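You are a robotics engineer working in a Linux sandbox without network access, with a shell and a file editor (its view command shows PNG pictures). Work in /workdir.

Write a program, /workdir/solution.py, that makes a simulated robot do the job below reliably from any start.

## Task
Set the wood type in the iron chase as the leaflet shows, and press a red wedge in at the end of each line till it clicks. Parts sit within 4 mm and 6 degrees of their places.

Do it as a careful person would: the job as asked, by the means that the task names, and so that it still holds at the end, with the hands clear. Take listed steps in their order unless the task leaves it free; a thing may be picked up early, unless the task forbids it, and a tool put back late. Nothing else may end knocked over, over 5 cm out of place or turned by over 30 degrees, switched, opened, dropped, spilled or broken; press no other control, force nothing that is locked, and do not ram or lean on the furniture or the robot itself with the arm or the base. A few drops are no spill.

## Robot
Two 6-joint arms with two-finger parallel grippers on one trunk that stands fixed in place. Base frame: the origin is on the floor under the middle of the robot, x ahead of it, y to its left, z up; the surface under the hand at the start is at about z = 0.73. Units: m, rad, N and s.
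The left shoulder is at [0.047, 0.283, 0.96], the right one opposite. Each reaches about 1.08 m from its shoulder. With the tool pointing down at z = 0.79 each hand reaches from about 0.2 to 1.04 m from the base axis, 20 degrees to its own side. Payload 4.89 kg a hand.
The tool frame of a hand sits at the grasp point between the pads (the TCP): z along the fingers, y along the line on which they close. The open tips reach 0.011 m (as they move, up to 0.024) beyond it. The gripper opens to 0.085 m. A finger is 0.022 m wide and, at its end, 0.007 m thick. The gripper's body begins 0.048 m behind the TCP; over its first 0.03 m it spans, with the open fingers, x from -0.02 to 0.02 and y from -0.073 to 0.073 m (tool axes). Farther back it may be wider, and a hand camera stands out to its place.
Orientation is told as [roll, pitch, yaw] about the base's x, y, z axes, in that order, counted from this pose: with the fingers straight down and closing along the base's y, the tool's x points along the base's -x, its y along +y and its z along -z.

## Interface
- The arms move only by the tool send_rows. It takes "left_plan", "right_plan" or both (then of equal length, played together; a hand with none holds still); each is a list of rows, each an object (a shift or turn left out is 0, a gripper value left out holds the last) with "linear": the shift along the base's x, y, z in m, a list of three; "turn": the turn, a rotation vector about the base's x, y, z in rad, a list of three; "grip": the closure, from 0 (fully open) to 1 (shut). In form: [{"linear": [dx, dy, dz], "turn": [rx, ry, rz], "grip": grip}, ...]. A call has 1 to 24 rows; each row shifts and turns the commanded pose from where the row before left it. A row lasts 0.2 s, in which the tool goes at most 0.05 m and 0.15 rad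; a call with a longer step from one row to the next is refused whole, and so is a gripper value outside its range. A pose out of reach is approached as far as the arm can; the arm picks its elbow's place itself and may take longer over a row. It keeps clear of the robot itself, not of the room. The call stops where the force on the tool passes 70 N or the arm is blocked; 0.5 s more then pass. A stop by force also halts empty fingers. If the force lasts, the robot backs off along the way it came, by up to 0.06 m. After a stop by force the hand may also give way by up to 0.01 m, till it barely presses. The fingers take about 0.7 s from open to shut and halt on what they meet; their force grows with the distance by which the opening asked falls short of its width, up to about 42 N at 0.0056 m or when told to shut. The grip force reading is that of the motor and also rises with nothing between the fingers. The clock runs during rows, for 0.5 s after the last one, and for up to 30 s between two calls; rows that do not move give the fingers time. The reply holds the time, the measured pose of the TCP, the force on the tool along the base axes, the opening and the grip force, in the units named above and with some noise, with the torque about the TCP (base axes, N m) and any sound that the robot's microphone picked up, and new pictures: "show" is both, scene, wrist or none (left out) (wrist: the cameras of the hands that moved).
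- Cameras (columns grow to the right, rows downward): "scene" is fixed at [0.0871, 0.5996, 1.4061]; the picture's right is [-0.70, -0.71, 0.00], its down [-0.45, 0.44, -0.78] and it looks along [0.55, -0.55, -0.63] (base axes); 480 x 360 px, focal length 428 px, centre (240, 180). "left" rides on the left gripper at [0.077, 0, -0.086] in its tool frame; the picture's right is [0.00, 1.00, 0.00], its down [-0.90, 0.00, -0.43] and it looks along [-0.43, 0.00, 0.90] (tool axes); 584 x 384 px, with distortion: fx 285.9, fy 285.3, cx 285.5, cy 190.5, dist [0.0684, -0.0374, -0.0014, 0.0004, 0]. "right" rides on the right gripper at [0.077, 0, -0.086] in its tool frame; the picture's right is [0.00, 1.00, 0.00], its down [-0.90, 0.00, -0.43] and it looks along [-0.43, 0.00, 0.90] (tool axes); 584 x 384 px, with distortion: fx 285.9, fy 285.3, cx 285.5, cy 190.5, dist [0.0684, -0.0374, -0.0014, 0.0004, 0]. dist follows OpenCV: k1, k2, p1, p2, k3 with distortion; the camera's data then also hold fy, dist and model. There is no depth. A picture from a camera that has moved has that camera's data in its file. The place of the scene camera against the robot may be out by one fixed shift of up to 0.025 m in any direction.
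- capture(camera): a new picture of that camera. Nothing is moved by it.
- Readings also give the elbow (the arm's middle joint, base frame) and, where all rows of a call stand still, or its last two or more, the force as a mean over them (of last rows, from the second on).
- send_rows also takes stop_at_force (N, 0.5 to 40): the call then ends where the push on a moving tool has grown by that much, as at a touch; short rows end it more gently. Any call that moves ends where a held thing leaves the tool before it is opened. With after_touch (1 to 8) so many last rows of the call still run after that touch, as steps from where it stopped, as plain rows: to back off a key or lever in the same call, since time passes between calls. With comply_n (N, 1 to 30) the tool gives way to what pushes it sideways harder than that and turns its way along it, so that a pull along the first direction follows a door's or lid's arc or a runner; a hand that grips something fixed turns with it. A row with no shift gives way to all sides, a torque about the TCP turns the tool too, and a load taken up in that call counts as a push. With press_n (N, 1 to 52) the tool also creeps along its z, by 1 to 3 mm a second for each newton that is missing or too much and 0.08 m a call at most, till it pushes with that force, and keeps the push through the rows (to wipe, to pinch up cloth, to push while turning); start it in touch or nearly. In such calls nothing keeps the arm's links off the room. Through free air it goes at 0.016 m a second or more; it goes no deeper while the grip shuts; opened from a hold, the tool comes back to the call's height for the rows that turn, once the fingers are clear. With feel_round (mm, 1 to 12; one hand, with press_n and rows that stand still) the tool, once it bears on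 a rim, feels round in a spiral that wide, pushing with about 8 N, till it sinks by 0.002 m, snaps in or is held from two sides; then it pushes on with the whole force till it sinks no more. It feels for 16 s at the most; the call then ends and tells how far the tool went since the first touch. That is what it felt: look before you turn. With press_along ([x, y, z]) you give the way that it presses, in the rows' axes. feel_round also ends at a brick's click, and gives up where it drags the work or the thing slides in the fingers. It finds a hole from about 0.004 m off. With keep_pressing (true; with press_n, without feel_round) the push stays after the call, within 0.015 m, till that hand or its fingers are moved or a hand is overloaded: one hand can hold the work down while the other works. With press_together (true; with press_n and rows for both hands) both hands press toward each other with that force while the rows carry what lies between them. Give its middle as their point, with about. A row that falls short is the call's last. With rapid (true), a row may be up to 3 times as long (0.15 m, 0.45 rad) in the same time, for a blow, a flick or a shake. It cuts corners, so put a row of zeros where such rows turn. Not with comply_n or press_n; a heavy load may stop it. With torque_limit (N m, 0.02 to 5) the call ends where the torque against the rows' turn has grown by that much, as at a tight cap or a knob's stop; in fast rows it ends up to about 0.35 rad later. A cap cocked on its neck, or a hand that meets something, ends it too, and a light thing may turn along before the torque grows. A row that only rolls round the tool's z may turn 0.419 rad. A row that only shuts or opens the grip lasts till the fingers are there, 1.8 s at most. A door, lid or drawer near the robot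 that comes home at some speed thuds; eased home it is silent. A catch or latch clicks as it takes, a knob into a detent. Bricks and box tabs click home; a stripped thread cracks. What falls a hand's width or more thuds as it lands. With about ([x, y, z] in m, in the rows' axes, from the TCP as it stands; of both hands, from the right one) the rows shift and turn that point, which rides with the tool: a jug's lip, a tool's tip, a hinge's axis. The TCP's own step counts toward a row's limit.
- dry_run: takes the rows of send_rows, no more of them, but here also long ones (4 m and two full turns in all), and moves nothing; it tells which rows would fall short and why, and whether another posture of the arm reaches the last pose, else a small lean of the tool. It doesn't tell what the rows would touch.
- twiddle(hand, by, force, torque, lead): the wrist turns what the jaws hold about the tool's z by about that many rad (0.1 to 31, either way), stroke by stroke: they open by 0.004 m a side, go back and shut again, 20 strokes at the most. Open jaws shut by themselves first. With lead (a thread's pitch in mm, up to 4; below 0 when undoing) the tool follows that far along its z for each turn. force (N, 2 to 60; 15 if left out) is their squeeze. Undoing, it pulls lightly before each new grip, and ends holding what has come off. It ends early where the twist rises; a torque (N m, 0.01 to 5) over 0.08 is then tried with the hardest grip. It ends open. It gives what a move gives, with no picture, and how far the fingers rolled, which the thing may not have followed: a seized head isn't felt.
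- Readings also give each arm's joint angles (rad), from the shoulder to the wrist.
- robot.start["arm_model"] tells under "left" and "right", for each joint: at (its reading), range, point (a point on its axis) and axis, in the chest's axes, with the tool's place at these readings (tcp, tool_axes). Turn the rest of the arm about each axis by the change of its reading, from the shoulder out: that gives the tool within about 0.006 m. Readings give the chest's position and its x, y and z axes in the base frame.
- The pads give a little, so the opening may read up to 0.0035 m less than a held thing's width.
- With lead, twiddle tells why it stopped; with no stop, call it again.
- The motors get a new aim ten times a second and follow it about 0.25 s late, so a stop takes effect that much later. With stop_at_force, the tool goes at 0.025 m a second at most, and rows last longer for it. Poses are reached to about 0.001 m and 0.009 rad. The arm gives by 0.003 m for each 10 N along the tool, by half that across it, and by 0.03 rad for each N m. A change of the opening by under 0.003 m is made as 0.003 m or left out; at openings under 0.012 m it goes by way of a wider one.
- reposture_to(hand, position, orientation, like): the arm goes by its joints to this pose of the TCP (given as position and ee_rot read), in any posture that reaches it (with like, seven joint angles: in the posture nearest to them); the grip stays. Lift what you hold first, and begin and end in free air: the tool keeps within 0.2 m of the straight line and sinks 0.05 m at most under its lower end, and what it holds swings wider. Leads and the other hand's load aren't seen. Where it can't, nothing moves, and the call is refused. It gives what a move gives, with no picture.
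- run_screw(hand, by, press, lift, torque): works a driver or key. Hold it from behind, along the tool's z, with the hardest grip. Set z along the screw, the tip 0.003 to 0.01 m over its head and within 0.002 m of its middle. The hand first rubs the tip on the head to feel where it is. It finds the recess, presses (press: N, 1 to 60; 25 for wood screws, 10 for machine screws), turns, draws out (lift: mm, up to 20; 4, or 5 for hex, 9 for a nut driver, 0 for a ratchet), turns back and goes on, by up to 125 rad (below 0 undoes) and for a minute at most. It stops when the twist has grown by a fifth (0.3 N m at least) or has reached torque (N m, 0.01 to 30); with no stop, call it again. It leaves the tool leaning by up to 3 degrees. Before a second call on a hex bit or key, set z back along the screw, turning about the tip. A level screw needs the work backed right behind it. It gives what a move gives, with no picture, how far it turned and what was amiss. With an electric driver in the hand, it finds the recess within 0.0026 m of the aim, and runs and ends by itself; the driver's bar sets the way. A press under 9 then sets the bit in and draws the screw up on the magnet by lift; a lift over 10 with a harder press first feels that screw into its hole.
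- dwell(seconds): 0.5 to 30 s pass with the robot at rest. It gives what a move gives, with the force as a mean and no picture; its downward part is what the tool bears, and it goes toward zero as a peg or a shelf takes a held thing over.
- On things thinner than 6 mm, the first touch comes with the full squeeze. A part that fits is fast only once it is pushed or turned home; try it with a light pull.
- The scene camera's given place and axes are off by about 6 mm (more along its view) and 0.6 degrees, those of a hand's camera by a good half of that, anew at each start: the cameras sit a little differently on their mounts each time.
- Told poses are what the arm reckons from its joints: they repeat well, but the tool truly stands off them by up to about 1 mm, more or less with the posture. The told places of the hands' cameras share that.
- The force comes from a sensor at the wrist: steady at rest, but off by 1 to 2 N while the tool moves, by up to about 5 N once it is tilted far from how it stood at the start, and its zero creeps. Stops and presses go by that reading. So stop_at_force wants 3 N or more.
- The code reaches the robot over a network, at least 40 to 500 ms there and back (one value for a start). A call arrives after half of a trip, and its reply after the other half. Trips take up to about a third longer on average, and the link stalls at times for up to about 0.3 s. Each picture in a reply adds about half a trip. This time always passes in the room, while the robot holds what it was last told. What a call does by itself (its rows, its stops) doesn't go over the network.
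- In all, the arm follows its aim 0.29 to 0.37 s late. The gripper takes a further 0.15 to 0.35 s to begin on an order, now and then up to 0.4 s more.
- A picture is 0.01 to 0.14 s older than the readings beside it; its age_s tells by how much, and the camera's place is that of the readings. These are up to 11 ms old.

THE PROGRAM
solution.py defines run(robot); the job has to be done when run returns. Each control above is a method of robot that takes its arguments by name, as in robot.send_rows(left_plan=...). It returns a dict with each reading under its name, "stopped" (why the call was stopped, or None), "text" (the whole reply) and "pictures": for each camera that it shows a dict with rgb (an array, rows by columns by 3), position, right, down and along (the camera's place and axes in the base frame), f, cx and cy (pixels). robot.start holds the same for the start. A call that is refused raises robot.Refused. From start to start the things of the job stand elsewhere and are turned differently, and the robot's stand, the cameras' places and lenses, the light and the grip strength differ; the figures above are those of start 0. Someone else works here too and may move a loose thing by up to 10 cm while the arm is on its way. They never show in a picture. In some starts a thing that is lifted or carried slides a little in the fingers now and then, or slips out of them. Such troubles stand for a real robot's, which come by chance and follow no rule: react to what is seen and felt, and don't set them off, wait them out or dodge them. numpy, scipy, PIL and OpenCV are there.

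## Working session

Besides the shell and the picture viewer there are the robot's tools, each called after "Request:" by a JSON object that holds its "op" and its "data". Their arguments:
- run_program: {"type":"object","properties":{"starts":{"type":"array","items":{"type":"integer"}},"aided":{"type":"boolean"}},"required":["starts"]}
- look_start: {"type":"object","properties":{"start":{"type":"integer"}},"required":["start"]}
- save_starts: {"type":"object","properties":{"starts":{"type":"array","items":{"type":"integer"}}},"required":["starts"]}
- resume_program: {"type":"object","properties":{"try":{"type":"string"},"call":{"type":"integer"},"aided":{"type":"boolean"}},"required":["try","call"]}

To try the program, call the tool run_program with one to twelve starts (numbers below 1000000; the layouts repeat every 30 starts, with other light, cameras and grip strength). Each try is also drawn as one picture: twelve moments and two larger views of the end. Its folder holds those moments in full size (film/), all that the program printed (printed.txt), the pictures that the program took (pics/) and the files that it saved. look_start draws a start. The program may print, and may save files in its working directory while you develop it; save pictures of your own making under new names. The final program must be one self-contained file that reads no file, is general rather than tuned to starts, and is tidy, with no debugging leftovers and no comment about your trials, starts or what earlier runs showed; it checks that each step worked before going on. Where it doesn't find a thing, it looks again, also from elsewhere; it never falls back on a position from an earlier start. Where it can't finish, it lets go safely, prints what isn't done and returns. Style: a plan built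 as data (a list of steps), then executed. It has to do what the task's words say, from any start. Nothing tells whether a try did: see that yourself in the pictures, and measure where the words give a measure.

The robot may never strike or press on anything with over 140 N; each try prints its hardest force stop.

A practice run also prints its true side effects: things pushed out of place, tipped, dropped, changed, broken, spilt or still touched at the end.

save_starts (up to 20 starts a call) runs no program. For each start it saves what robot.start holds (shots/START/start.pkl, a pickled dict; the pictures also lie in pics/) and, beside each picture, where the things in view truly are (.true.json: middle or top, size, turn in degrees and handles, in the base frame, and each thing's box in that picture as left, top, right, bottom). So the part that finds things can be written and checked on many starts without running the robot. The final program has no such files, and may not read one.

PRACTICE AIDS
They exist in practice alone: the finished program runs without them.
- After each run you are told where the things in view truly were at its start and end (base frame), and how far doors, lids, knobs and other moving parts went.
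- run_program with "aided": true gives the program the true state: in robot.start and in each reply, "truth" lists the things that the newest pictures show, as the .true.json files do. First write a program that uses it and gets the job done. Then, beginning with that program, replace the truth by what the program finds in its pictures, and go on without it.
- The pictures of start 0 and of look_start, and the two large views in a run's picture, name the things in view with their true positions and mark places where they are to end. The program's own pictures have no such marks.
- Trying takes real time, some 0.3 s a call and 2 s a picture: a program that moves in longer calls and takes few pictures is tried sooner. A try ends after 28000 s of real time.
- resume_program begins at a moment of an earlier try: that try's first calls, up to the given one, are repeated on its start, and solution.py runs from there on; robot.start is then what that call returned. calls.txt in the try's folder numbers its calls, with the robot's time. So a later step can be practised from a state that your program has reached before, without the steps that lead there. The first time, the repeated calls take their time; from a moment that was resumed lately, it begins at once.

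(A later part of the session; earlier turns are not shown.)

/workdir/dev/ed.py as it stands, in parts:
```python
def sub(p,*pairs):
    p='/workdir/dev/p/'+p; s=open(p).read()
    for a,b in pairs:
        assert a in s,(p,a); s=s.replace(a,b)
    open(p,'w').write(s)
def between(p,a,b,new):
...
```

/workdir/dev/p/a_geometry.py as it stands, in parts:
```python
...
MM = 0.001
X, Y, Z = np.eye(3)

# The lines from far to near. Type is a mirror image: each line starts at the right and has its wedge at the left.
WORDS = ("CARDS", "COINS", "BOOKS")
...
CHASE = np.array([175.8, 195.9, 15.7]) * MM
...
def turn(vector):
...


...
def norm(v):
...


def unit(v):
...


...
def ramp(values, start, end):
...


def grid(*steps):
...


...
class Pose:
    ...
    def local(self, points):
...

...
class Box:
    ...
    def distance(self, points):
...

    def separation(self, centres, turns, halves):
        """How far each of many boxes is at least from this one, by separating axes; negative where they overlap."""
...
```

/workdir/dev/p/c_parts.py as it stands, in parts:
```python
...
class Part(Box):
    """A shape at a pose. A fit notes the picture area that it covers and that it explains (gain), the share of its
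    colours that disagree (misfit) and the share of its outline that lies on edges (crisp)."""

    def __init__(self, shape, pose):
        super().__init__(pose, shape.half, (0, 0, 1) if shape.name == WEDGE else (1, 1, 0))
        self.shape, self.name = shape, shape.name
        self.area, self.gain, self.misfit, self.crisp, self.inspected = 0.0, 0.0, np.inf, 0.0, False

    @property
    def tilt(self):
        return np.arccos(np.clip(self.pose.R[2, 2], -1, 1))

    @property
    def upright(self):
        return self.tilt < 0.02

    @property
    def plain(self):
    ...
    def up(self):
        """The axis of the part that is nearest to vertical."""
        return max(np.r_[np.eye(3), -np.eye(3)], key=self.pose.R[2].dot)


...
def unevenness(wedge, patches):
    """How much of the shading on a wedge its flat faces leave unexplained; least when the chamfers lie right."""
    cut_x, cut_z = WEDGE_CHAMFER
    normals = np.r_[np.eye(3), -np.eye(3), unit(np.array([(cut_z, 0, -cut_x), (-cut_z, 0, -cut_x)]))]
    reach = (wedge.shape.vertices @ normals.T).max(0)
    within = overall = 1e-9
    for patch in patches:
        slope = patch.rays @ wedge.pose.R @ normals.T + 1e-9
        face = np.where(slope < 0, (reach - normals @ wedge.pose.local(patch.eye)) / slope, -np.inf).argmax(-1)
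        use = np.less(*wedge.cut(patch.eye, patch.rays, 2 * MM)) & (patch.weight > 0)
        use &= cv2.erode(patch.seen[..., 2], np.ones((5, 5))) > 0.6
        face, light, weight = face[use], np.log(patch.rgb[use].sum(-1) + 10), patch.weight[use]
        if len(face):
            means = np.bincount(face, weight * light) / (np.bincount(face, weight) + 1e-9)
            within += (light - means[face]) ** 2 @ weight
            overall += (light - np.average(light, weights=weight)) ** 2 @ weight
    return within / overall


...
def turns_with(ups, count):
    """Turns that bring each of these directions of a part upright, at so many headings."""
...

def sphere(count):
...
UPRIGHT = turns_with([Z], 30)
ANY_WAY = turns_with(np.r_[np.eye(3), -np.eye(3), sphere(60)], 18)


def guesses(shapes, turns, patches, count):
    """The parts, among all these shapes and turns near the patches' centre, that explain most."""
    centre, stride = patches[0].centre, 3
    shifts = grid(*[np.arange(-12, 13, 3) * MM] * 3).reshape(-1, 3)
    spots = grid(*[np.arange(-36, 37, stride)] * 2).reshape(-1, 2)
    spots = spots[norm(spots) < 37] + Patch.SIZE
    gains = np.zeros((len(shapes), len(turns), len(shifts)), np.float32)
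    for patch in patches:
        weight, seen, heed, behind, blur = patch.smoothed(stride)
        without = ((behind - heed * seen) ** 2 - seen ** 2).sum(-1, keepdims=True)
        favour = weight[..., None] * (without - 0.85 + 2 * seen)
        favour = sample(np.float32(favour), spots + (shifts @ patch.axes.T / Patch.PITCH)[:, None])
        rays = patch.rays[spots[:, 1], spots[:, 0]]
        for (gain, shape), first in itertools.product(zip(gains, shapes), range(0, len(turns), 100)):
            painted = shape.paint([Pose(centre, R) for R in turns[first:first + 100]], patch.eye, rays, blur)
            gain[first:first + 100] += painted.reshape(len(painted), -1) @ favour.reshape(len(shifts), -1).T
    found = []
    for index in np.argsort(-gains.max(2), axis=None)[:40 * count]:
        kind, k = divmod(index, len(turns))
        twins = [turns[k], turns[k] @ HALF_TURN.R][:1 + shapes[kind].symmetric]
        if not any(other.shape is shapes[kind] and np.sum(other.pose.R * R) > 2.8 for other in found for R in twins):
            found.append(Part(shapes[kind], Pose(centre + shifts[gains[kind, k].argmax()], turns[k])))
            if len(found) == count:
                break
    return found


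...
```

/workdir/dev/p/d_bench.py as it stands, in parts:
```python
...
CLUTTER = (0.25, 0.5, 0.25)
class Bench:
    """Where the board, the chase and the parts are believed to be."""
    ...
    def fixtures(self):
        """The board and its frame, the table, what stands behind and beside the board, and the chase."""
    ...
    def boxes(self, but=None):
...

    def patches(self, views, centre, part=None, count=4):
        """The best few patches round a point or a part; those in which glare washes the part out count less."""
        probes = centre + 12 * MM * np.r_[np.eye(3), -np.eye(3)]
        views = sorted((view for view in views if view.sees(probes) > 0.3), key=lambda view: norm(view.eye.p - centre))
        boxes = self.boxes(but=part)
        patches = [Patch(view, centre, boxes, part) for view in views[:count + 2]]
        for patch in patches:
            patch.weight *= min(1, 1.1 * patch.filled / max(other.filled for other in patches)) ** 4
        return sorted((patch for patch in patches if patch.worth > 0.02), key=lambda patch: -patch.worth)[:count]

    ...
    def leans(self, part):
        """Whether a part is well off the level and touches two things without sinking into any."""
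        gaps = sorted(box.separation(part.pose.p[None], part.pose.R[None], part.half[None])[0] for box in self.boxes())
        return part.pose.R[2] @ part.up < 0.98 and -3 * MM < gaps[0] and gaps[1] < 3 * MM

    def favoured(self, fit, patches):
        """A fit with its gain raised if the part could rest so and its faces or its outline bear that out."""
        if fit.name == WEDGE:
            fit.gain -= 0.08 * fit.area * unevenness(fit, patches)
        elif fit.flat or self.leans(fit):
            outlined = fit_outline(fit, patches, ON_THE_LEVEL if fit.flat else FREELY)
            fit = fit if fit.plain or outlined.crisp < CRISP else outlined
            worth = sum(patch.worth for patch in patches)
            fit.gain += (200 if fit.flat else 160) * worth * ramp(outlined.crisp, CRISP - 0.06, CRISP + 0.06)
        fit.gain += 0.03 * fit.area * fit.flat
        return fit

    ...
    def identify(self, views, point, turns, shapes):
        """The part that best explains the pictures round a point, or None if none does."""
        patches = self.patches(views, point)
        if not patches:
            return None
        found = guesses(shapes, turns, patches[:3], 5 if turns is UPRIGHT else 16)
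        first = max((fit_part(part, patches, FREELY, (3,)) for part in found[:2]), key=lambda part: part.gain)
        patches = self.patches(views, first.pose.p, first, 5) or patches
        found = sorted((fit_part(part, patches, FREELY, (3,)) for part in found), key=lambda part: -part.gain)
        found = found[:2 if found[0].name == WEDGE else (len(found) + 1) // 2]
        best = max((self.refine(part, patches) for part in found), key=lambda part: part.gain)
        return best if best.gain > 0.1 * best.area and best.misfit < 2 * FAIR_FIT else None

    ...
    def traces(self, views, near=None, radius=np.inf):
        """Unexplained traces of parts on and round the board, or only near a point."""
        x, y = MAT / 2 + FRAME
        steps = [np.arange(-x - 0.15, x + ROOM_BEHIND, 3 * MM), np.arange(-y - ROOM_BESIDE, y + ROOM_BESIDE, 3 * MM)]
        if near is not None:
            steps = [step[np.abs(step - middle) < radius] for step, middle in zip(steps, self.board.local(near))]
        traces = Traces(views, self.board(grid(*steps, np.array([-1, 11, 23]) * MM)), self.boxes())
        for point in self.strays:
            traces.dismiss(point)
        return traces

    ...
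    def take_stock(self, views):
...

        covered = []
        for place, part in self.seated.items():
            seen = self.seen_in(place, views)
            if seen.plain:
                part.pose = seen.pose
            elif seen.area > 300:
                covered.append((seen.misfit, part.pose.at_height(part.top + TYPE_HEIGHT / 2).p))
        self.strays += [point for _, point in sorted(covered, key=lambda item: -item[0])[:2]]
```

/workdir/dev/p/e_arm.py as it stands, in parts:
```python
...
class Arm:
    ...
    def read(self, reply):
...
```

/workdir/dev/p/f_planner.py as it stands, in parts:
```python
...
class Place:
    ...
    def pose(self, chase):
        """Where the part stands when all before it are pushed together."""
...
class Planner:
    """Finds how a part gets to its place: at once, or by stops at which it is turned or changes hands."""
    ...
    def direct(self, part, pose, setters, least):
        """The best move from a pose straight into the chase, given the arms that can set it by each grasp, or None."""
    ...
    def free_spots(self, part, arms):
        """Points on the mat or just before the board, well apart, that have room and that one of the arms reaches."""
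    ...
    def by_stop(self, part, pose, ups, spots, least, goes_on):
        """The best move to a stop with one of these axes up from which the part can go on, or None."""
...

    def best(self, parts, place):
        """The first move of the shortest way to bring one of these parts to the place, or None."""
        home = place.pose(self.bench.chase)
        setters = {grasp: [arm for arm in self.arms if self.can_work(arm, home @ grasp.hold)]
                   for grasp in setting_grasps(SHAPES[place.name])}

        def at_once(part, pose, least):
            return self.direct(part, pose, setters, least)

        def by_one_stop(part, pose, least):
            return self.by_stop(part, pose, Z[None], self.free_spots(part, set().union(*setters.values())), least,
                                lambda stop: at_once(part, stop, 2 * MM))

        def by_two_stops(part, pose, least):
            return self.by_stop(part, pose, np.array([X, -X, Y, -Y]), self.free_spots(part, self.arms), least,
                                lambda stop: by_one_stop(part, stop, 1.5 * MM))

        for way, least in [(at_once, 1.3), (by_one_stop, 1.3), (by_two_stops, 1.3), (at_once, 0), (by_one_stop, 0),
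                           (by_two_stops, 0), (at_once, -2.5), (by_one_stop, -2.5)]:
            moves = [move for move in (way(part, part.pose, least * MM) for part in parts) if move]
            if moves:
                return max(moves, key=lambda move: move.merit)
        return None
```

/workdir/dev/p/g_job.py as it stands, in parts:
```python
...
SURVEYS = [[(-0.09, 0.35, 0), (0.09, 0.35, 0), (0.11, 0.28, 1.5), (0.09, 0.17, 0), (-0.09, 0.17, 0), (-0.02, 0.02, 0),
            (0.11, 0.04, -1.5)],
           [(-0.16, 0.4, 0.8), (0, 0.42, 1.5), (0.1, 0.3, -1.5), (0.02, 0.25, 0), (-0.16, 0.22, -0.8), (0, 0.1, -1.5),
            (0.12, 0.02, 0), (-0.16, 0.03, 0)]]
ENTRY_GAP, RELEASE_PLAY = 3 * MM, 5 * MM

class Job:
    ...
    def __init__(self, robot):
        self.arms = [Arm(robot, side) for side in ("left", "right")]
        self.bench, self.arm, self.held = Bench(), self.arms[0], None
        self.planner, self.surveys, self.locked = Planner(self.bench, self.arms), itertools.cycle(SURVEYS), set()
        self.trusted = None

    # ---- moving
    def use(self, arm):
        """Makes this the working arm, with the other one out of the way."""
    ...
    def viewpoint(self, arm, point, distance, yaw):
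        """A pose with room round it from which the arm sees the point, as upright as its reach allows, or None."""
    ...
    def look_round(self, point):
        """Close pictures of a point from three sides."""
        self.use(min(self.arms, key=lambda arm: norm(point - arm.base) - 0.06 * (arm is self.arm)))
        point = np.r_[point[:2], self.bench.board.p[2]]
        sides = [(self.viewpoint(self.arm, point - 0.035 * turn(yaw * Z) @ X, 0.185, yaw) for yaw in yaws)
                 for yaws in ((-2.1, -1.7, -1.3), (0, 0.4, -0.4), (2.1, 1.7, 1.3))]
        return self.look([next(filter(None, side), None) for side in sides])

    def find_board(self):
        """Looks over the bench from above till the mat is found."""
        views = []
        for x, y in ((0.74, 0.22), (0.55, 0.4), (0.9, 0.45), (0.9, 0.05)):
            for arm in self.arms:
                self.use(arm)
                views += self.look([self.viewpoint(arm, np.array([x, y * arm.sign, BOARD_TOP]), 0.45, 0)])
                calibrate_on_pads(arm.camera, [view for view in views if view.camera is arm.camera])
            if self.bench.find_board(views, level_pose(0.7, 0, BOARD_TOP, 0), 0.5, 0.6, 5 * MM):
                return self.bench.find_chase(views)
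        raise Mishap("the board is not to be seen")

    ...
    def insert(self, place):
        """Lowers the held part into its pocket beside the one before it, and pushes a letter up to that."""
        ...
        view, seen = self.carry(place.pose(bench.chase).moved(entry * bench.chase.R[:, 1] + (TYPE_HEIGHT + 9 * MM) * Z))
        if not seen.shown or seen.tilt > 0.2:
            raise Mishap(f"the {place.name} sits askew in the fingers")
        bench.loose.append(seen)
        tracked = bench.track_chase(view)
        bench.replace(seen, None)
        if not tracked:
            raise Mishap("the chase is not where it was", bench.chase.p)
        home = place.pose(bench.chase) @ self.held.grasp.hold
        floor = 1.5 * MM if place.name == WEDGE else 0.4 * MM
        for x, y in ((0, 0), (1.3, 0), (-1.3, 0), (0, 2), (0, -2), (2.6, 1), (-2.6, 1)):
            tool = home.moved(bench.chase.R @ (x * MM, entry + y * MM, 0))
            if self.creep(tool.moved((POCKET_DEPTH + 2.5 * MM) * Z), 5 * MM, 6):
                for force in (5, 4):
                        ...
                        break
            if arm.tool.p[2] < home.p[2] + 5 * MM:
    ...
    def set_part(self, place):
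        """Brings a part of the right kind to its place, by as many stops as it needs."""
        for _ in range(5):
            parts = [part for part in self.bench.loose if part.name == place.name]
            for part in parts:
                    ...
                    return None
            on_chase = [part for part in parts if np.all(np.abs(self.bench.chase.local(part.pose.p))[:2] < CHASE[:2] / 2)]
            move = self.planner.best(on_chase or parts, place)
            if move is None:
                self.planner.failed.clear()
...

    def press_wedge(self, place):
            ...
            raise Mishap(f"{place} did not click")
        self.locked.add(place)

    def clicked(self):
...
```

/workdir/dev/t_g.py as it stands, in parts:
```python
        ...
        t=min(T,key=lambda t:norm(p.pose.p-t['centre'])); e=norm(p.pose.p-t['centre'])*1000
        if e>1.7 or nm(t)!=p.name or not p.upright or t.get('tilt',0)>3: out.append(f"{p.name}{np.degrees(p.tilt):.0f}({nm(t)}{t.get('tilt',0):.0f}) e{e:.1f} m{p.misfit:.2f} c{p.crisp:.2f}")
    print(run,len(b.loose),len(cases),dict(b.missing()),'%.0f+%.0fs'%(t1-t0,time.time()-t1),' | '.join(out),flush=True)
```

```bash
cd /workdir/dev; cat > /tmp/ed6.py <<'EOF'
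import sys; sys.path.insert(0,'/workdir/dev')
from ed import *
sub('a_geometry.py',('''    @property
    def foot(self):''','''    def gaps(self, boxes):
        """The separations of other boxes from this one, least first."""
        return np.sort(self.separation(*map(np.array, zip(*[(box.pose.p, box.pose.R, box.half) for box in boxes]))))

    @property
    def foot(self):'''))
sub('c_parts.py',
('''def guesses(shapes, turns, patches, count):
    """The parts, among all these shapes and turns near the patches' centre, that explain most."""''','''def guesses(shapes, turns, patches, solids, count):
    """The parts, among all these shapes and turns near the patches' centre and outside the solids, that explain most."""'''),
('''    shifts = grid(*[np.arange(-12, 13, 3) * MM] * 3).reshape(-1, 3)
''','''    shifts = grid(*[np.arange(-18, 19, 3) * MM] * 3).reshape(-1, 3)
    room = np.min([box.distance(centre + shifts) for box in solids], 0)
    shifts = shifts[(norm(shifts) < 19 * MM) & (room >= min(5 * MM, np.median(room)))]
'''),
('''ANY_WAY = turns_with(np.r_[np.eye(3), -np.eye(3), sphere(60)], 18)''','''ANY_WAY = turns_with(np.r_[FACES, sphere(60)], 18)'''),
("return max(np.r_[np.eye(3), -np.eye(3)], key=self.pose.R[2].dot)","return max(FACES, key=self.pose.R[2].dot)"),
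("normals = np.r_[np.eye(3), -np.eye(3), unit(","normals = np.r_[FACES, unit("))
sub('a_geometry.py',("X, Y, Z = np.eye(3)\n","X, Y, Z = np.eye(3)\nFACES = np.array([X, Y, Z, -X, -Y, -Z])\n"))
sub('d_bench.py',
("12 * MM * np.r_[np.eye(3), -np.eye(3)]","12 * MM * FACES"),
('''        for patch in patches:
            patch.weight *= min(1, 1.1 * patch.filled / max(other.filled for other in patches)) ** 4
''','''        fullest = max((patch.filled for patch in patches), default=0)
        for patch in patches if fullest > 0.6 else ():
            patch.weight *= min(1, 1.1 * patch.filled / fullest) ** 4
'''),
('''        gaps = sorted(box.separation(part.pose.p[None], part.pose.R[None], part.half[None])[0] for box in self.boxes())
        return part.pose.R[2] @ part.up < 0.98 and -3 * MM < gaps[0] and gaps[1] < 3 * MM''',
'''        nearest, second = part.gaps(self.boxes())[:2]
        return part.pose.R[2] @ part.up < 0.98 and -3 * MM < nearest and second < 3 * MM'''),
('''    def patches(self, views''','''    def solids(self):
        """The boxes that are known to be filled."""
        return [box for box in self.fixtures() if box.shows is not CLUTTER] + list(self.seated.values())

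    def on_chase(self, part):
        return np.all(np.abs(self.chase.local(part.pose.p))[:2] < CHASE[:2] / 2)

    def patches(self, views'''),
('''        fit.gain += 0.03 * fit.area * fit.flat
''','''        fit.gain += fit.area * (0.03 * fit.flat - ramp(-fit.gaps(self.solids())[0], 4 * MM, 10 * MM))
'''),
('''        """A fit with its gain raised if the part could rest so and its faces or its outline bear that out."""''','''        """A fit with its gain raised if the part could rest so and its faces or its outline bear that out, and
        lowered if it would lie inside something."""'''),
("guesses(shapes, turns, patches[:3], 5 if","guesses(shapes, turns, patches[:3], self.solids(), 5 if"),
("np.array([-1, 11, 23]) * MM","np.array([-1, 11, 23, 35]) * MM"),
("key=lambda item: -item[0])[:2]]","key=lambda item: -item[0])[:3]]"))
between('f_planner.py','    def best(self','        home = place','''    def aside(self, part, least):
        """The best move that takes a part to a free spot, with any face up, or None."""
        return self.by_stop(part, part.pose, FACES, self.free_spots(part, self.arms), least, lambda stop: True)

    def best(self, parts, place):
        """The first move of the shortest way to bring one of these parts to the place, or None.

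        A part of another kind, or one that is too hemmed in for that, is only moved aside."""
''')
s=open('/workdir/dev/p/f_planner.py').read(); i=s.index('        def at_once')
s=s[:i]+'''        def at_once(part, pose, least):
            return self.direct(part, pose, setters, least)

        def by_one_stop(part, pose, least):
            return self.by_stop(part, pose, Z[None], self.free_spots(part, set().union(*setters.values())), least,
                                lambda stop: at_once(part, stop, 2 * MM))

        def by_two_stops(part, pose, least):
            return self.by_stop(part, pose, np.array([X, -X, Y, -Y]), self.free_spots(part, self.arms), least,
                                lambda stop: by_one_stop(part, stop, 1.5 * MM))

        def aside(part, pose, least):
            return self.by_stop(part, pose, FACES, self.free_spots(part, self.arms), least, lambda stop: True)

        for least, way in itertools.product((1.3 * MM, 0, -2.5 * MM), (at_once, by_one_stop, by_two_stops, aside)):
            moves = [way(part, part.pose, least) for part in parts if part.name == place.name or way is aside]
            if any(moves):
                return max(filter(None, moves), key=lambda move: move.merit)
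        return None
'''
i=s.index('    def aside(self, part'); j=s.index('    def best(self'); s=s[:i]+s[j:]
open('/workdir/dev/p/f_planner.py','w').write(s)
sub('g_job.py',
('''            on_chase = [part for part in parts if np.all(np.abs(self.bench.chase.local(part.pose.p))[:2] < CHASE[:2] / 2)]
            move = self.planner.best(on_chase or parts, place)
''','''            move = self.planner.best(list(filter(self.bench.on_chase, self.bench.loose)) or parts, place)
'''),
('''        for _ in range(5):
            parts = [part''','''        for _ in range(6):
            parts = [part'''),
('''        self.use(arm)
        tool = move.pose @ grasp.hold
''','''        self.use(arm)
        tool, part.inspected = move.pose @ grasp.hold, False
'''),
('''        sides = [(self.viewpoint(self.arm, point - 0.035 * turn(yaw * Z) @ X, 0.185, yaw) for yaw in yaws)
                 for yaws in ((-2.1, -1.7, -1.3), (0, 0.4, -0.4), (2.1, 1.7, 1.3))]
''','''        sides = [(self.viewpoint(self.arm, point - 0.035 * turn(yaw * Z) @ X, 0.185, yaw) for yaw in yaws)
                 for yaws in next(self.headings)]
'''),
('''ENTRY_GAP, RELEASE''','''# Headings for the three pictures of a close look, each with two more to fall back on; looks take these sets in turn.
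HEADINGS = [[(-2.1, -1.7, -1.3), (0, 0.4, -0.4), (2.1, 1.7, 1.3)],
            [(-1.7, -2.1, -1.3), (0.4, 0, -0.4), (2.4, 2.0, 1.5)],
            [(-2.4, -2.0, -1.5), (-0.4, 0, 0.4), (1.7, 2.1, 1.3)]]
ENTRY_GAP, RELEASE'''),
('''        self.bench, self.arm, self.held = Bench(), self.arms[0], None
        self.planner, self.surveys, self.locked = Planner(self.bench, self.arms), itertools.cycle(SURVEYS), set()
        self.trusted = None
''','''        self.bench, self.arm, self.held, self.trusted = Bench(), self.arms[0], None, None
        self.planner = Planner(self.bench, self.arms)
        self.surveys, self.headings = itertools.cycle(SURVEYS), itertools.cycle(HEADINGS)
'''),
('''        self.locked.add(place)
''',''))
EOF
python3 /tmp/ed6.py; python3 t_j.py 016_start11 016_start12 016_start14 016_start17 | cut -c1-200 | grep -v first
```

```text
016_start11  417.9 #128 FORCED DROP the I of COINS [54.5 40.4 51.7] {'I': 1} 3s 
    -> ['I0 mis0.14 gain1717 area2208 @[798.5, 164.9, 782.2] y90 up[-0.  0.  1.] c0.00']
016_start11  507.6 #159 FORCED DROP the N of COINS [  7.6 -52.   51.7] {'N': 1} 3s 
    -> ['N0 mis0.20 gain1382 area2777 @[753.2, 74.5, 782.2] y125 up[ 0. -0.  1.] c0.00']
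016_start11  631.9 #202 FORCED DROP the B of BOOKS [70.1 -1.8 51.7] {'B': 1} 3s 
    -> ['B0 mis0.17 gain1005 area1706 @[814.8, 123.8, 782.2] y-88 up[-0. -0.  1.] c0.00']
016_start11  709.3 #230 FORCED DROP the O of BOOKS [-37.  -29.2  51.7] {'O': 1} 13s 
    -> ['O65 mis0.07 gain1615 area3357 @[687.8, 91.9, 769.2] y-96 up[0.01 0.9  0.43] c0.68']
016_start12  385.6 #114 FORCED DROP the O of COINS [ 18.3 -38.7  51.7] {'O': 1} 8s 
    -> ['O50 mis0.07 gain1975 area3716 @[696.8, 195.2, 770.9] y43 up[-0.69 -0.33  0.65] c0.62']
016_start12 1008.8 #288 FORCED DROP the I of COINS [  5.5 -50.5  51.7] {'I': 1} 3s 
    -> ['I0 mis0.13 gain1376 area1856 @[700.2, 175.1, 782.9] y-96 up[0. 0. 1.] c0.00']
016_start12 1200.7 #360 MISHAP the left arm was stopped on its way: stop {'I': 1} 2s 
    -> ['I0 mis0.19 gain1607 area2149 @[664.4, 87.5, 753.7] y-10 up[0. 0. 1.] c0.00', 'w30 mis0.00 gain67 area79 @[665.9, -137.9, 746.7] y162 up[ 0.08 -0.49  0.87] c0.00']
016_start12 1265.9 #376 FORCED DROP the I of COINS [-20.8 -37.4  51.7] {'I': 1} 4s 
    -> ['I90 mis0.22 gain1130 area1730 @[639.3, 201.2, 755.4] y-135 up[-1.  0.  0.] c0.62']
016_start14  298.0 #89 FORCED DROP the D of CARDS [ 36.1 -49.3  51.7] {'D': 1} 13s 
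    -> ['D158 mis0.12 gain3081 area3829 @[688.0, 186.5, 766.3] y94 up[ 0.02 -0.38 -0.93] c0.79']
016_start17  326.0 #97 FORCED DROP the S of CARDS [ 69.2 -12.2  51.7] {'S': 1} 11s 
    -> []
016_start17  612.5 #179 FORCED DROP the O of COINS [ 29.9 -81.2  51.7] {'O': 1} 9s 
    -> ['O180 mis0.10 gain2892 area3037 @[733.1, 45.7, 753.4] y-82 up[ 0.  0. -1.] c0.89']
016_start17  875.0 #265 FORCED DROP the B of BOOKS [  8.2 -10.4  51.7] {'B': 1} 3s 
    -> ['B1 mis0.13 gain1723 area2858 @[701.3, 165.6, 783.4] y-73 up[-0.    0.01  1.  ] c0.00']
016_start17 1179.9 #365 MISHAP the right arm was stopped on its way: sto {'S': 1} 2s 
    -> ['S0 mis0.19 gain1425 area1887 @[760.6, -72.9, 753.4] y165 up[-0. -0.  1.] c0.00']
016_start17 1248.9 #388 FORCED DROP the wedge of CARDS [69.5 40.4 50.2] {'wedge': 1} 5s 
    -> ['w180 mis0.03 gain1765 area1949 @[801.9, 168.4, 751.9] y-8 up[ 0. -0. -1.] c0.00']
016_start17 1346.8 #422 FORCED DROP the wedge of COINS [62.  61.  50.2] {'wedge': 1} 6s 
    -> ['w0 mis0.04 gain733 area2516 @[751.5, 241.0, 778.1] y92 up[-0.  0.  1.] c0.00']
```

```bash
cd /workdir/dev; sed -i 's/^    cases=\[(p,p.pose.p) for p in b.doubtful()\]+.*/    cases=[(p,p.pose.p) for p in b.doubtful()]\n    for q in b.strays if b.missing() else ():\n        if all(p.distance(q)>8*MM for p in b.parts) and all(norm(q-o)>28*MM for _,o in cases): cases.append((None,q))/' t_g.py; sed -i "s/if e>1.7 or nm(t)!=p.name/if p.name=='E' and e>30 and p.plain: continue\n        if e>1.7 or nm(t)!=p.name/" t_g.py; python3 t_g.py 014_start10 014_start13 014_start16 014_start7 015_start15 015_start18 015_start20  > /tmp/e1.txt 2>&1 & python3 t_g.py 014_start24 015_start21 015_start27 015_start2 015_start6 016_start12 016_start11 > /tmp/e2.txt 2>&1; wait; cat /tmp/e1.txt /tmp/e2.txt
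```

```text
014_start10 19 5 {} 26+10s w0:0.02 | w0:0.05 | w90:0.03 | S90(S90) e1.5 m0.09 c0.60 | S44(S44) e0.9 m0.06 c0.69
014_start13 17 6 {'C': 1, 'wedge': 1} 26+26s w0:0.03 | w90:0.01 | N90(N90) e1.1 m0.06 c0.68 | I90(I90) e0.3 m0.12 c0.00
014_start16 19 5 {} 26+12s w0:0.04 | w0:0.04 | w90:0.03 | I90(I90) e0.5 m0.11 c0.52 | C90(C90) e0.6 m0.13 c0.70
014_start7 19 5 {} 26+13s w0:0.01 | w0:0.04 | w0:0.04 | N28(N24) e1.4 m0.10 c0.60 | I90(I90) e0.5 m0.18 c0.56
015_start15 19 4 {} 25+6s w0:0.02 | w0:0.02 | w0:0.04 | C90(C90) e1.0 m0.24 c0.61
015_start18 19 4 {} 27+7s w0:0.03 | w0:0.04 | w0:0.05 | S90(S90) e0.9 m0.12 c0.65
015_start20 19 4 {} 25+6s w0:0.05 | w0:0.04 | w91:0.02 | N90(N90) e0.7 m0.32 c0.81
014_start24 19 5 {} 26+8s w0:0.02 | w0:0.04 | w90:0.01 | S64(S54) e1.9 m0.23 c0.55
015_start21 19 6 {} 27+27s w0:0.05 | w0:0.03 | w90:0.02 | N90(N90) e0.5 m0.15 c0.59 | I26(I26) e0.5 m0.08 c0.65 | S32(S31) e1.3 m0.15 c0.67
015_start27 19 5 {} 26+14s w0:0.04 | w0:0.03 | w1:0.03 | A18(A18) e1.4 m0.13 c0.71 | C26(C26) e1.1 m0.05 c0.66
015_start2 19 5 {} 26+14s w0:0.04 | w0:0.03 | w1:0.03 | A18(A18) e1.4 m0.13 c0.71 | C26(C26) e1.1 m0.05 c0.66
015_start6 19 5 {} 25+15s w0:0.03 | w0:0.03 | w42:0.01 | N23(N22) e1.2 m0.08 c0.57 | A90(A90) e1.1 m0.09 c0.63
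016_start12 19 5 {} 27+14s R0(R0) e1.8 m0.08 c0.00 | w0:0.04 | w0:0.03 | w33:0.02 | A19(A19) e1.0 m0.11 c0.66 | S35(S34) e1.5 m0.11 c0.64
016_start11 18 6 {'R': 1} 26+19s w0:0.05 | w0:0.03 | w0:0.03 | A22(A22) e0.6 m0.20 c0.77 | I22(I23) e0.1 m0.06 c0.71
```

```bash
cd /workdir; ls dev dev/p runs; wc -l dev/p/*.py; cat dev/build.sh
```

```text
dev:
base0.py
base1.py
build.sh
cal
cal.pkl
cam0.py
chk1.py
chk2.py
chk3.py
chk4.py
chk5.py
col.pkl
ds.py
ed.py
lib.py
mk_odd.py
odd.pkl
old
p
show.py
sum.py
t_8.py
t_a.py
t_b.py
t_board.py
t_cal.py
t_cls.py
t_col.py
t_col2.py
t_d.py
t_e.py
t_f.py
t_fit.py
t_g.py
t_geo.py
t_gl.py
t_h.py
t_hand.py
t_i.py
t_ink.py
t_j.py
t_k.py
t_obs.py
t_odd.py
t_plan.py
t_stock.py
t_v.py
t_w.py
x_collect.py
x_dev.py
x_drop.py
x_hand.py

dev/p:
a_geometry.py
b_pictures.py
c_parts.py
d_bench.py
e_arm.py
f_planner.py
g_job.py

runs:
003_start10
004_start0
005_start0
006_start0
007_start0
008_start0
008_start7
009_start1
009_start10
009_start12
009_start13
009_start16
009_start17
009_start24
009_start28
009_start3
009_start5
009_start8
009_start9
010_start0
011_start0
012_start0
013_start10
013_start24
013_start3
013_start8
014_start1
014_start10
014_start13
014_start16
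014_start24
014_start4
014_start7
014_start9
015_start15
015_start18
015_start2
015_start20
015_start21
015_start27
015_start5
015_start6
016_start11
016_start12
016_start14
016_start17
  182 dev/p/a_geometry.py
  230 dev/p/b_pictures.py
  341 dev/p/c_parts.py
  275 dev/p/d_bench.py
  131 dev/p/e_arm.py
  206 dev/p/f_planner.py
  420 dev/p/g_job.py
 1785 total
#!/bin/bash
cd /workdir
case "$1" in final) cat dev/p/*.py > solution.py;; "") cat dev/p/*.py dev/x_dev.py > solution.py;; *) cat dev/p/*.py dev/x_dev.py dev/x_$1.py > solution.py;; esac
python3 -c "import runpy;runpy.run_path('solution.py')" && wc -l solution.py
```

```bash
cd /workdir; cat dev/p/a_geometry.py dev/p/b_pictures.py
```

```text
"""Sets three lines of wood type in an iron chase and locks each with a red wedge.

The hand cameras are calibrated on the finger pads, the board and the chase. Every block and wedge is then found by
fitting its model to the pictures. A part that lies on its side or is out of one arm's reach is first stood on a free
spot of the mat. The job itself is the list of steps in PLAN at the end of this file.
"""
import itertools
from collections import Counter
from dataclasses import dataclass, field

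import cv2
import numpy as np
from scipy.optimize import linear_sum_assignment
from scipy.spatial.transform import Rotation

MM = 0.001
X, Y, Z = np.eye(3)
FACES = np.array([X, Y, Z, -X, -Y, -Z])

# The lines from far to near. Type is a mirror image: each line starts at the right and has its wedge at the left.
WORDS = ("CARDS", "COINS", "BOOKS")
WEDGE = "wedge"
STOCK = Counter("".join(WORDS)) + Counter({WEDGE: len(WORDS), "E": 1})

# Sizes of the things on the bench.
MAT, FRAME, BOARD_HEIGHT, BOARD_TOP = np.array([253.7, 683.9]) * MM, 7 * MM, 12 * MM, 0.742
ROOM_BEHIND, ROOM_BESIDE = 26 * MM, 120 * MM
CHASE = np.array([175.8, 195.9, 15.7]) * MM
POCKET_WIDTH, POCKET_PITCH, POCKET_DEPTH = 38.8 * MM, 54 * MM, 9.5 * MM
POCKET_LENGTHS = np.array([149.2, 139.1, 153.6]) * MM
LENGTH, TYPE_HEIGHT, RELIEF, STROKE = 38 * MM, 23 * MM, 3 * MM, 5.3 * MM
WEDGE_SIZE, WEDGE_CHAMFER = np.array([18, 38, 20]) * MM, np.array([2.7, 4.5]) * MM
# Width of each block and the middle lines of its letter, in mm, as seen from above.
LETTERS = {
    "A": (33, [(-12, -14.8, -1.4, 14.6, 1.4, 14.6, 12, -14.8), (-9, -7, 9, -7)]),
    "B": (24, [(8, 0, -3.5, 0, -8, 4.7, -8, 9.7, -3.3, 14.6, 8, 14.6, 8, -14.6, -3.3, -14.6, -8, -9.7, -8, -4.7,
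                -3.5, 0)]),
    "C": (22, [(-7.2, 8, -2.4, 14.6, 2.4, 14.6, 7.2, 8, 7.2, -8, 2.4, -14.6, -2.4, -14.6, -7.2, -8)]),
    "D": (27, [(9.6, 14.6, -3.8, 14.6, -9.6, 8.8, -9.6, -8.8, -3.8, -14.6, 9.6, -14.6, 9.6, 14.6)]),
    "E": (19, [(-6, 14.6, 5.7, 14.6, 5.7, -14.6, -6, -14.6), (5.7, 0, -2.5, 0)]),
    "I": (14, [(0, 14.8, 0, -14.8)]),
    "K": (28, [(10.2, 14.8, 10.2, -14.8), (-10.3, 14.8, 10, -3), (2, 3.5, -10.3, -14.8)]),
    "N": (32, [(-11.8, 14.8, -11.8, -14.8, 11.8, 14.8, 11.8, -14.8)]),
    "O": (30, [(4.5, 14.6, 10.8, 8.8, 10.8, -8.8, 4.5, -14.6, -4.5, -14.6, -10.8, -8.8, -10.8, 8.8, -4.5, 14.6,
                4.5, 14.6)]),
    "R": (26, [(8.8, -14.8, 8.8, 14.6, -3, 14.6, -8.7, 9.2, -8.7, 4.4, -3.3, -0.8, 8.8, -0.8),
               (-0.5, -1, -8.7, -14.6)]),
    "S": (21, [(-6.6, 9, -2.8, 14.6, 2.8, 14.6, 6.6, 9.3, 6.6, 5.2, 2.8, 0, -2.8, 0, -6.6, -5.2, -6.6, -9.3,
                -2.8, -14.6, 2.8, -14.6, 6.6, -9)]),
}

# Sizes of the robot.
FULL_GAP, FINGER_WIDTH = 0.0852, 22 * MM
PAD_INNER, PAD_OUTER, PAD_END = 1.46 * MM, 6.6 * MM, 3.2 * MM
ARM_LENGTH, ARM_OFFSET, WRIST_LENGTH, HAND_LENGTH = 0.817, 0.134, 0.0997, 0.242
DOWN = np.diag([-1.0, 1.0, -1.0])


# ---------------------------------------------------------------------------------------------------- geometry

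def turn(vector):
    return Rotation.from_rotvec(vector).as_matrix()


def turn_of(matrix):
    return Rotation.from_matrix(matrix).as_rotvec()


def norm(v):
    return np.linalg.norm(v, axis=-1)


def unit(v):
    return v / np.maximum(norm(v), 1e-12)[..., None]


def turn_between(a, b):
    """The rotation vector that takes direction a to direction b by the shortest way."""
    axis = np.cross(a, b)
    return (unit(axis) if norm(axis) > 1e-9 else X) * np.arctan2(norm(axis), a @ b)


def ramp(values, start, end):
    return np.clip((values - start) / (end - start), 0, 1)


def grid(*steps):
    return np.stack(np.meshgrid(*steps, indexing="ij"), -1)


def corners(low, high):
    return grid(*zip(low, high)).reshape(-1, 3)


@dataclass(frozen=True, eq=False)
class Pose:
    p: np.ndarray
    R: np.ndarray = field(default_factory=lambda: np.eye(3))

    def __call__(self, points):
        return np.asarray(points) @ self.R.T + self.p

    def __matmul__(self, other):
        return Pose(self(other.p), self.R @ other.R)

    def local(self, points):
        return (np.asarray(points) - self.p) @ self.R

    def inverse(self):
        return Pose(-self.p @ self.R, self.R.T)

    def moved(self, shift, spin=None):
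        return Pose(self.p + shift, self.R if spin is None else turn(spin) @ self.R)

    def at_height(self, z):
        return self.moved((z - self.p[2]) * Z)

    @property
    def yaw(self):
        return np.arctan2(self.R[1, 0], self.R[0, 0])


def level_pose(x, y, z, yaw):
    return Pose(np.array([x, y, z], float), turn(yaw * Z))


HALF_TURN = level_pose(0, 0, 0, np.pi)


@dataclass(eq=False)
class Box:
    """Something solid, with the colours (wood, ink, red) that it may show."""
    pose: Pose
    half: np.ndarray
    shows: tuple = (0, 0, 0)

    def cut(self, eye, rays, margin):
        """Where rays enter and leave the box."""
        eye, rays = self.pose.local(eye), rays @ self.pose.R + 1e-9
        low, high = (-self.half - margin - eye) / rays, (self.half + margin - eye) / rays
        return np.minimum(low, high).max(-1), np.maximum(low, high).min(-1)

    def distance(self, points):
        out = np.abs(self.pose.local(points)) - self.half
        return norm(np.maximum(out, 0)) + np.minimum(out.max(-1), 0)

    def separation(self, centres, turns, halves):
        """How far each of many boxes is at least from this one, by separating axes; negative where they overlap."""
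        R, t = self.pose.R.T @ turns, self.pose.local(centres)
        size = np.abs(R)
        own = np.abs(t) - self.half - np.einsum("nij,nj->ni", size, halves)
        theirs = np.abs(np.einsum("nij,ni->nj", R, t)) - halves - self.half @ size
        a, b = [1, 2, 0], [2, 0, 1]
        edges = (np.abs(t[:, b, None] * R[:, a] - t[:, a, None] * R[:, b])
                 - self.half[a, None] * size[:, b] - self.half[b, None] * size[:, a]
                 - halves[:, None, a] * size[:, :, b] - halves[:, None, b] * size[:, :, a])
        edges = np.where(size < 0.99, edges / np.sqrt(np.maximum(1 - R * R, 0.01)), -np.inf)
        return np.maximum(np.maximum(own, theirs).max(1), edges.max((1, 2)))

    def gaps(self, boxes):
        """The separations of other boxes from this one, least first."""
        return np.sort(self.separation(*map(np.array, zip(*[(box.pose.p, box.pose.R, box.half) for box in boxes]))))

    @property
    def foot(self):
        return self.pose.p[2] - np.abs(self.pose.R[2]) @ self.half

    @property
    def top(self):
        return 2 * self.pose.p[2] - self.foot


def box_in(frame, low, high, shows=(0, 0, 0)):
    low, high = np.array(low), np.array(high)
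    return Box(frame @ Pose((low + high) / 2), np.abs(high - low) / 2, shows)


def tip_length(gap):
    """How far the finger tips reach beyond the tool's centre at this opening."""
    return np.interp(gap / MM, (0, 20.4, 38.4, 44.4, 50.4, 65.2, 75, 85.2),
                     (23.9, 23.9, 22.8, 21.7, 20.7, 17.4, 14.5, 10.8)) * MM


# ---------------------------------------------------------------------------------------------------- pictures

# Colour channels in which edges are looked for. The last one falls from iron, wood or brass to the green mat.
GREY, GREEN, BLUE, NOT_MAT = np.float32([(0.3, 0.59, 0.11), (-1, 1, 0), (0, 0, 1), (0.6, -1, 0.4)])
EDGE_WEIGHT, PAD_WEIGHT = 0.3, 2.0


def blurred(image, sigma):
    return cv2.GaussianBlur(image, (0, 0), sigma)


def sample(image, uv, border=cv2.BORDER_CONSTANT):
    count = uv.size // 2
    rows = np.resize(uv.astype(np.float32), (count // 1024 + 1, 1024, 2))
    values = cv2.remap(image, rows, None, cv2.INTER_LINEAR, borderMode=border)
    return values.reshape((-1,) + image.shape[2:])[:count].reshape(uv.shape[:-1] + image.shape[2:])


def finger_hulls(gap):
    """Corners of convex bodies that enclose each finger's end, its shank and its links, in the tool frame."""
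    tip, side = tip_length(gap) / MM, gap / MM / 2
    outlines = [(11.5, [(side, tip), (side + 7.5, tip), (side + 7.5, tip - 6), (side, tip - 6)]),
                (11.5, [(side, tip - 5), (side + 9, tip - 5), (side + 13, tip - 12), (side + 14, tip - 42),
                        (side, tip - 42)]),
                (15, [(side + 2, tip - 38), (side + 15, tip - 34), (side + 36, tip - 42), (side / 2 + 57, -52),
                      (side / 2 + 57, -78), (side / 2, -78)])]
    return [np.array([(x, sign * y, z) for y, z in outline for x in (-depth, depth)]) * MM
            for depth, outline in outlines for sign in (1, -1)]


@dataclass
class Camera:
    """What is learnt of a hand's camera: its shift and turn on the mount, and the colour that grey takes on."""
    mount: np.ndarray = field(default_factory=lambda: np.zeros(6))
    white: np.ndarray = field(default_factory=lambda: np.ones(3, np.float32))


class View:
    """A hand camera's picture, its geometry, and for each pixel how much it looks like wood, ink, red or mat."""

    def __init__(self, picture, camera, tool, gap):
        self.rgb = picture["rgb"].astype(np.float32)
        u, _, vt = np.linalg.svd(np.array([picture[key] for key in ("right", "down", "along")], float).T)
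        self.told = Pose(np.array(picture["position"], float), u @ vt)
        self.focal = np.array([picture["f"], picture.get("fy", picture["f"])])
        self.centre = np.array([picture["cx"], picture["cy"]])
        self.dist = picture.get("dist", [0] * 5)
        self.camera, self.tool, self.gap = camera, tool, gap
        self.develop()

    def remount(self, mount):
        self.eye = self.told.moved(self.tool.R @ mount[:3], self.tool.R @ mount[3:])

    def develop(self):
        self.remount(self.camera.mount)
        self.free = np.zeros(self.rgb.shape[:2], np.float32)
        self.free[2:-2, 2:-2] = 1
        for hull in finger_hulls(self.gap):
            cv2.fillConvexPoly(self.free, cv2.convexHull(np.round(self.project(self.tool(hull))).astype(np.int32)), 0)
        balanced = blurred(self.rgb, 0.6) / self.camera.white
        red, green, blue = np.moveaxis(np.log(balanced + 3), -1, 0)
        yellow = green - blue
        warm = red - green - 0.38 * yellow
        plain = np.maximum(ramp(warm, -0.24, -0.07), ramp(self.rgb[..., 0], 235, 250)) * ramp(warm, 0.19, 0.06)
        wood, light = plain * ramp(yellow, 0.12, 0.34), self.rgb @ GREY
        wood_light = cv2.dilate(blurred(light, 0.9) * (wood > 0.5), np.ones((17, 17)))
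        dark = ramp(blurred(light, 0.5) / (wood_light + 1) + 0.6 * yellow, 0.95, 0.73)
        wedge = ramp(np.log(balanced + 15) @ (1, -2, 1), 0.15, 0.55)
        self.colours = np.float32(np.dstack([wood * (1 - dark), plain * dark, wedge]))
        self.mat = (ramp(warm, -0.1, -0.2) * ramp(yellow, 0.02, 0.1) * ramp(warm, -0.7, -0.55)).astype(np.float32)

    def project(self, points):
        q = self.eye.local(points)
        depth = np.maximum(q[..., 2], 0.01)
        x, y = q[..., 0] / depth, q[..., 1] / depth
        r = np.minimum(x * x + y * y, 1.8)
        k1, k2, p1, p2, k3 = self.dist
        gain = 1 + r * (k1 + r * (k2 + r * k3))
        bent = [x * gain + 2 * p1 * x * y + p2 * (r + 2 * x * x), y * gain + p1 * (r + 2 * y * y) + 2 * p2 * x * y]
        return np.stack(bent, -1) * self.focal + self.centre

    def sees(self, points):
        """The share of the points that are in the picture and not behind a finger."""
        return sample(self.free, self.project(points)).mean()


def find_rectangle(views, evidence, size, about, leeway, yaws, pitch):
    """The pose of the level rectangle near a pose that the evidence fills best, and how well it does (up to 1)."""
    span = int((leeway + norm(size[:2]) / 2 + 15 * MM) / pitch)
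    steps = np.arange(-span, span + 1) * pitch
    points = about(grid(steps, steps, [0.0])[:, :, 0])
    total, seen = 0, 0
    for view in views:
        uv = view.project(points)
        free = sample(view.free, uv)
        total, seen = total + free * sample(blurred(evidence(view), 1), uv), seen + free
    plan = np.float32(total / np.maximum(seen, 1))
    inner = tuple(int(n) | 1 for n in size[1::-1] / pitch)
    outer = tuple(n + 2 * int(12 * MM / pitch) for n in inner)
    found = []
    for yaw in yaws:
        turned = cv2.warpAffine(plan, cv2.getRotationMatrix2D((span, span), -np.degrees(yaw), 1), plan.shape)
        inside, around = (cv2.boxFilter(turned, -1, box, normalize=False) for box in (inner, outer))
        score = np.where(np.hypot(steps[:, None], steps) < leeway, 2 * inside - around, -np.inf) / np.prod(inner)
        i, j = np.unravel_index(score.argmax(), score.shape)
        found.append((about @ level_pose(0, 0, 0, yaw) @ level_pose(steps[i], steps[j], 0, 0), score[i, j]))
    return max(found, key=lambda item: item[1])


def rectangle(x, y, z, centre=0.0):
    """The four sides of a level rectangle, anticlockwise from above."""
    ring = np.array([(1, -1, 1), (1, 1, 1), (-1, 1, 1), (-1, -1, 1), (1, -1, 1)]) * (x / 2, y / 2, z) + centre * X
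    return list(zip(ring, ring[1:]))


def strew(segments, spacing):
    """Points along segments, each paired with one a little farther on."""
    pairs = []
    for a, b in segments:
        n = max(2, int(norm(b - a) / spacing))
        points = a + (np.arange(n)[:, None] + 1) / (n + 1) * (b - a)
        pairs.append(np.stack([points, points + MM * unit(b - a)]))
    return np.concatenate(pairs, 1)


def pad_edges(gap):
    """The long edges and the end edges of the pads' light side faces, in the tool frame."""
    tip, near, far = tip_length(gap) - PAD_END, gap / 2 + PAD_INNER, gap / 2 + PAD_OUTER
    a, b, c, d = np.array([(FINGER_WIDTH / 2, y, tip - back)
                           for y, back in ((far, 32 * MM), (far, 0), (near, 0), (near, 32 * MM))])
    flip = np.array([1, -1, 1])
    long = [(a, b - 7 * MM * Z), (c - MM * Z, d), (flip * b - 7 * MM * Z, flip * a), (flip * d, flip * c - MM * Z)]
    return strew(long, 1.5 * MM), strew([(b, c), (flip * c, flip * b)], MM)


def chase_outline(eye):
    top, foot = rectangle(*CHASE), rectangle(*CHASE[:2], 0)
    faces_eye = [np.cross(b - a, Z) @ (eye - a) > 0 for a, b in foot]
    return strew([low if seen else high for low, high, seen in zip(foot, top, faces_eye)], 4 * MM)


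MAT_EDGES = strew(rectangle(*MAT, 0), 6 * MM)
POCKET_RIMS = strew([side for line, length in enumerate(POCKET_LENGTHS)
                     for side in rectangle(POCKET_WIDTH, length, CHASE[2], (1 - line) * POCKET_PITCH)], 3 * MM)


@dataclass
class Edges:
    """Edge points that a view should show as a fall in a channel, as any change in it, or as any change of colour."""
    view: View
    points: np.ndarray
    channel: np.ndarray = None
    signed: bool = False
    on_hand: bool = False

    def response(self, offsets):
        uv, ahead = self.view.project(self.points)
        along = unit(ahead - uv)[:, None]
        across = along[..., ::-1] * (-1, 1)
        line = uv[:, None] + offsets[:, None] * across
        before, after = (sum(sample(self.view.rgb, line + shift * along + side * across) for shift in (-1.5, 0, 1.5)) / 3
                         for side in (-0.8, 0.8))
        if self.channel is None:
            return 70 * norm((before - after) / (before + after + 40)), uv, across[:, 0]
        fall = (before - after) @ self.channel
        return (fall if self.signed else np.abs(fall)), uv, across[:, 0]

    def match(self, reach):
        """For each point: where the picture has that edge, its normal and a weight."""
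        offsets = np.arange(-reach - 1, reach + 1.1, 0.5)
        response, uv, across = self.response(offsets)
        response = np.maximum(response, 0)
        peak = offsets[(response * np.exp(-0.5 * (offsets / reach) ** 2)).argmax(1)]
        near = np.abs(offsets - peak[:, None]) <= 1
        strength = (response * near).max(1)
        share = np.maximum(response - 0.6 * strength[:, None], 0) * near + 1e-9
        found = uv + ((share @ offsets) / share.sum(1))[:, None] * across
        weight = strength ** 2 / (strength ** 2 + 25) * (np.abs(peak) <= reach)
        if self.on_hand:
            return found, across, PAD_WEIGHT * weight
        free = np.minimum(*(sample(self.view.free, found + side * across) for side in (-2, 2)))
        return found, across, EDGE_WEIGHT * weight * (free > 0.99)


def fit_edges(model, start, spread, reaches):
    """The values that lay the edges of model(values) on those in the pictures, and the share of edges that fit."""
    def misses(values):
        return np.concatenate([((edges.view.project(edges.points[0]) - found) * across).sum(1)
                               for edges, (found, across, _) in zip(model(values), matches)])

    x = start
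    for reach in reaches:
        matches = [edges.match(reach) for edges in model(x)]
        trust, miss = np.concatenate([match[2] for match in matches]), misses(x)
        slope = np.stack([(misses(x + 1e-5 * step) - miss) / 1e-5 for step in np.eye(len(x))], 1)
        change = np.zeros(len(x))
        for _ in range(8):
            weight = trust / (1 + ((miss + slope @ change) / (0.25 * reach)) ** 2) ** 2
            change = -np.linalg.solve(slope.T * weight @ slope + np.diag(spread ** -2.0),
                                      slope.T @ (weight * miss) + (x - start) / spread ** 2)
        x = x + change
    return x, (np.abs(miss + slope @ change) < 0.8) @ trust / (trust.sum() + 1)


def calibrate_on_pads(camera, views):
    """Shifts the camera till the finger pads lie on their pictures, and reads its colour cast off them."""
    def best(shifts, ends):
        total = 0
        for view in views:
            points = view.tool(pad_edges(view.gap)[ends][:, None] - shifts[:, None]).reshape(2, -1, 3)
            response = Edges(view, points, BLUE, signed=not ends).response(np.zeros(1))[0]
            total += np.tanh(response.reshape(len(shifts), -1) / 25).sum(1)
        return shifts[total.argmax()]

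    for view in views:
        view.remount(np.zeros(6))
    steps = np.arange(-14, 15) * MM
    shift = best(grid(steps, steps, [0.0]).reshape(-1, 3), ends=False)
    camera.mount = np.r_[best(shift + np.arange(-20, 20, 0.5)[:, None] * MM * Z, ends=True), 0, 0, 0]
    greys = []
    for view in views:
        view.remount(camera.mount)
        sides = np.array([1, -1]) * (view.gap / 2 + 4 * MM)
        pads = grid([FINGER_WIDTH / 2], sides, tip_length(view.gap) - np.arange(8, 30) * MM).reshape(-1, 3)
        greys.append(sample(view.rgb, view.project(view.tool(pads))).mean(0) + 1)
    camera.white = np.median([grey / grey[1] for grey in greys], 0).astype(np.float32)
    for view in views:
        view.develop()
```

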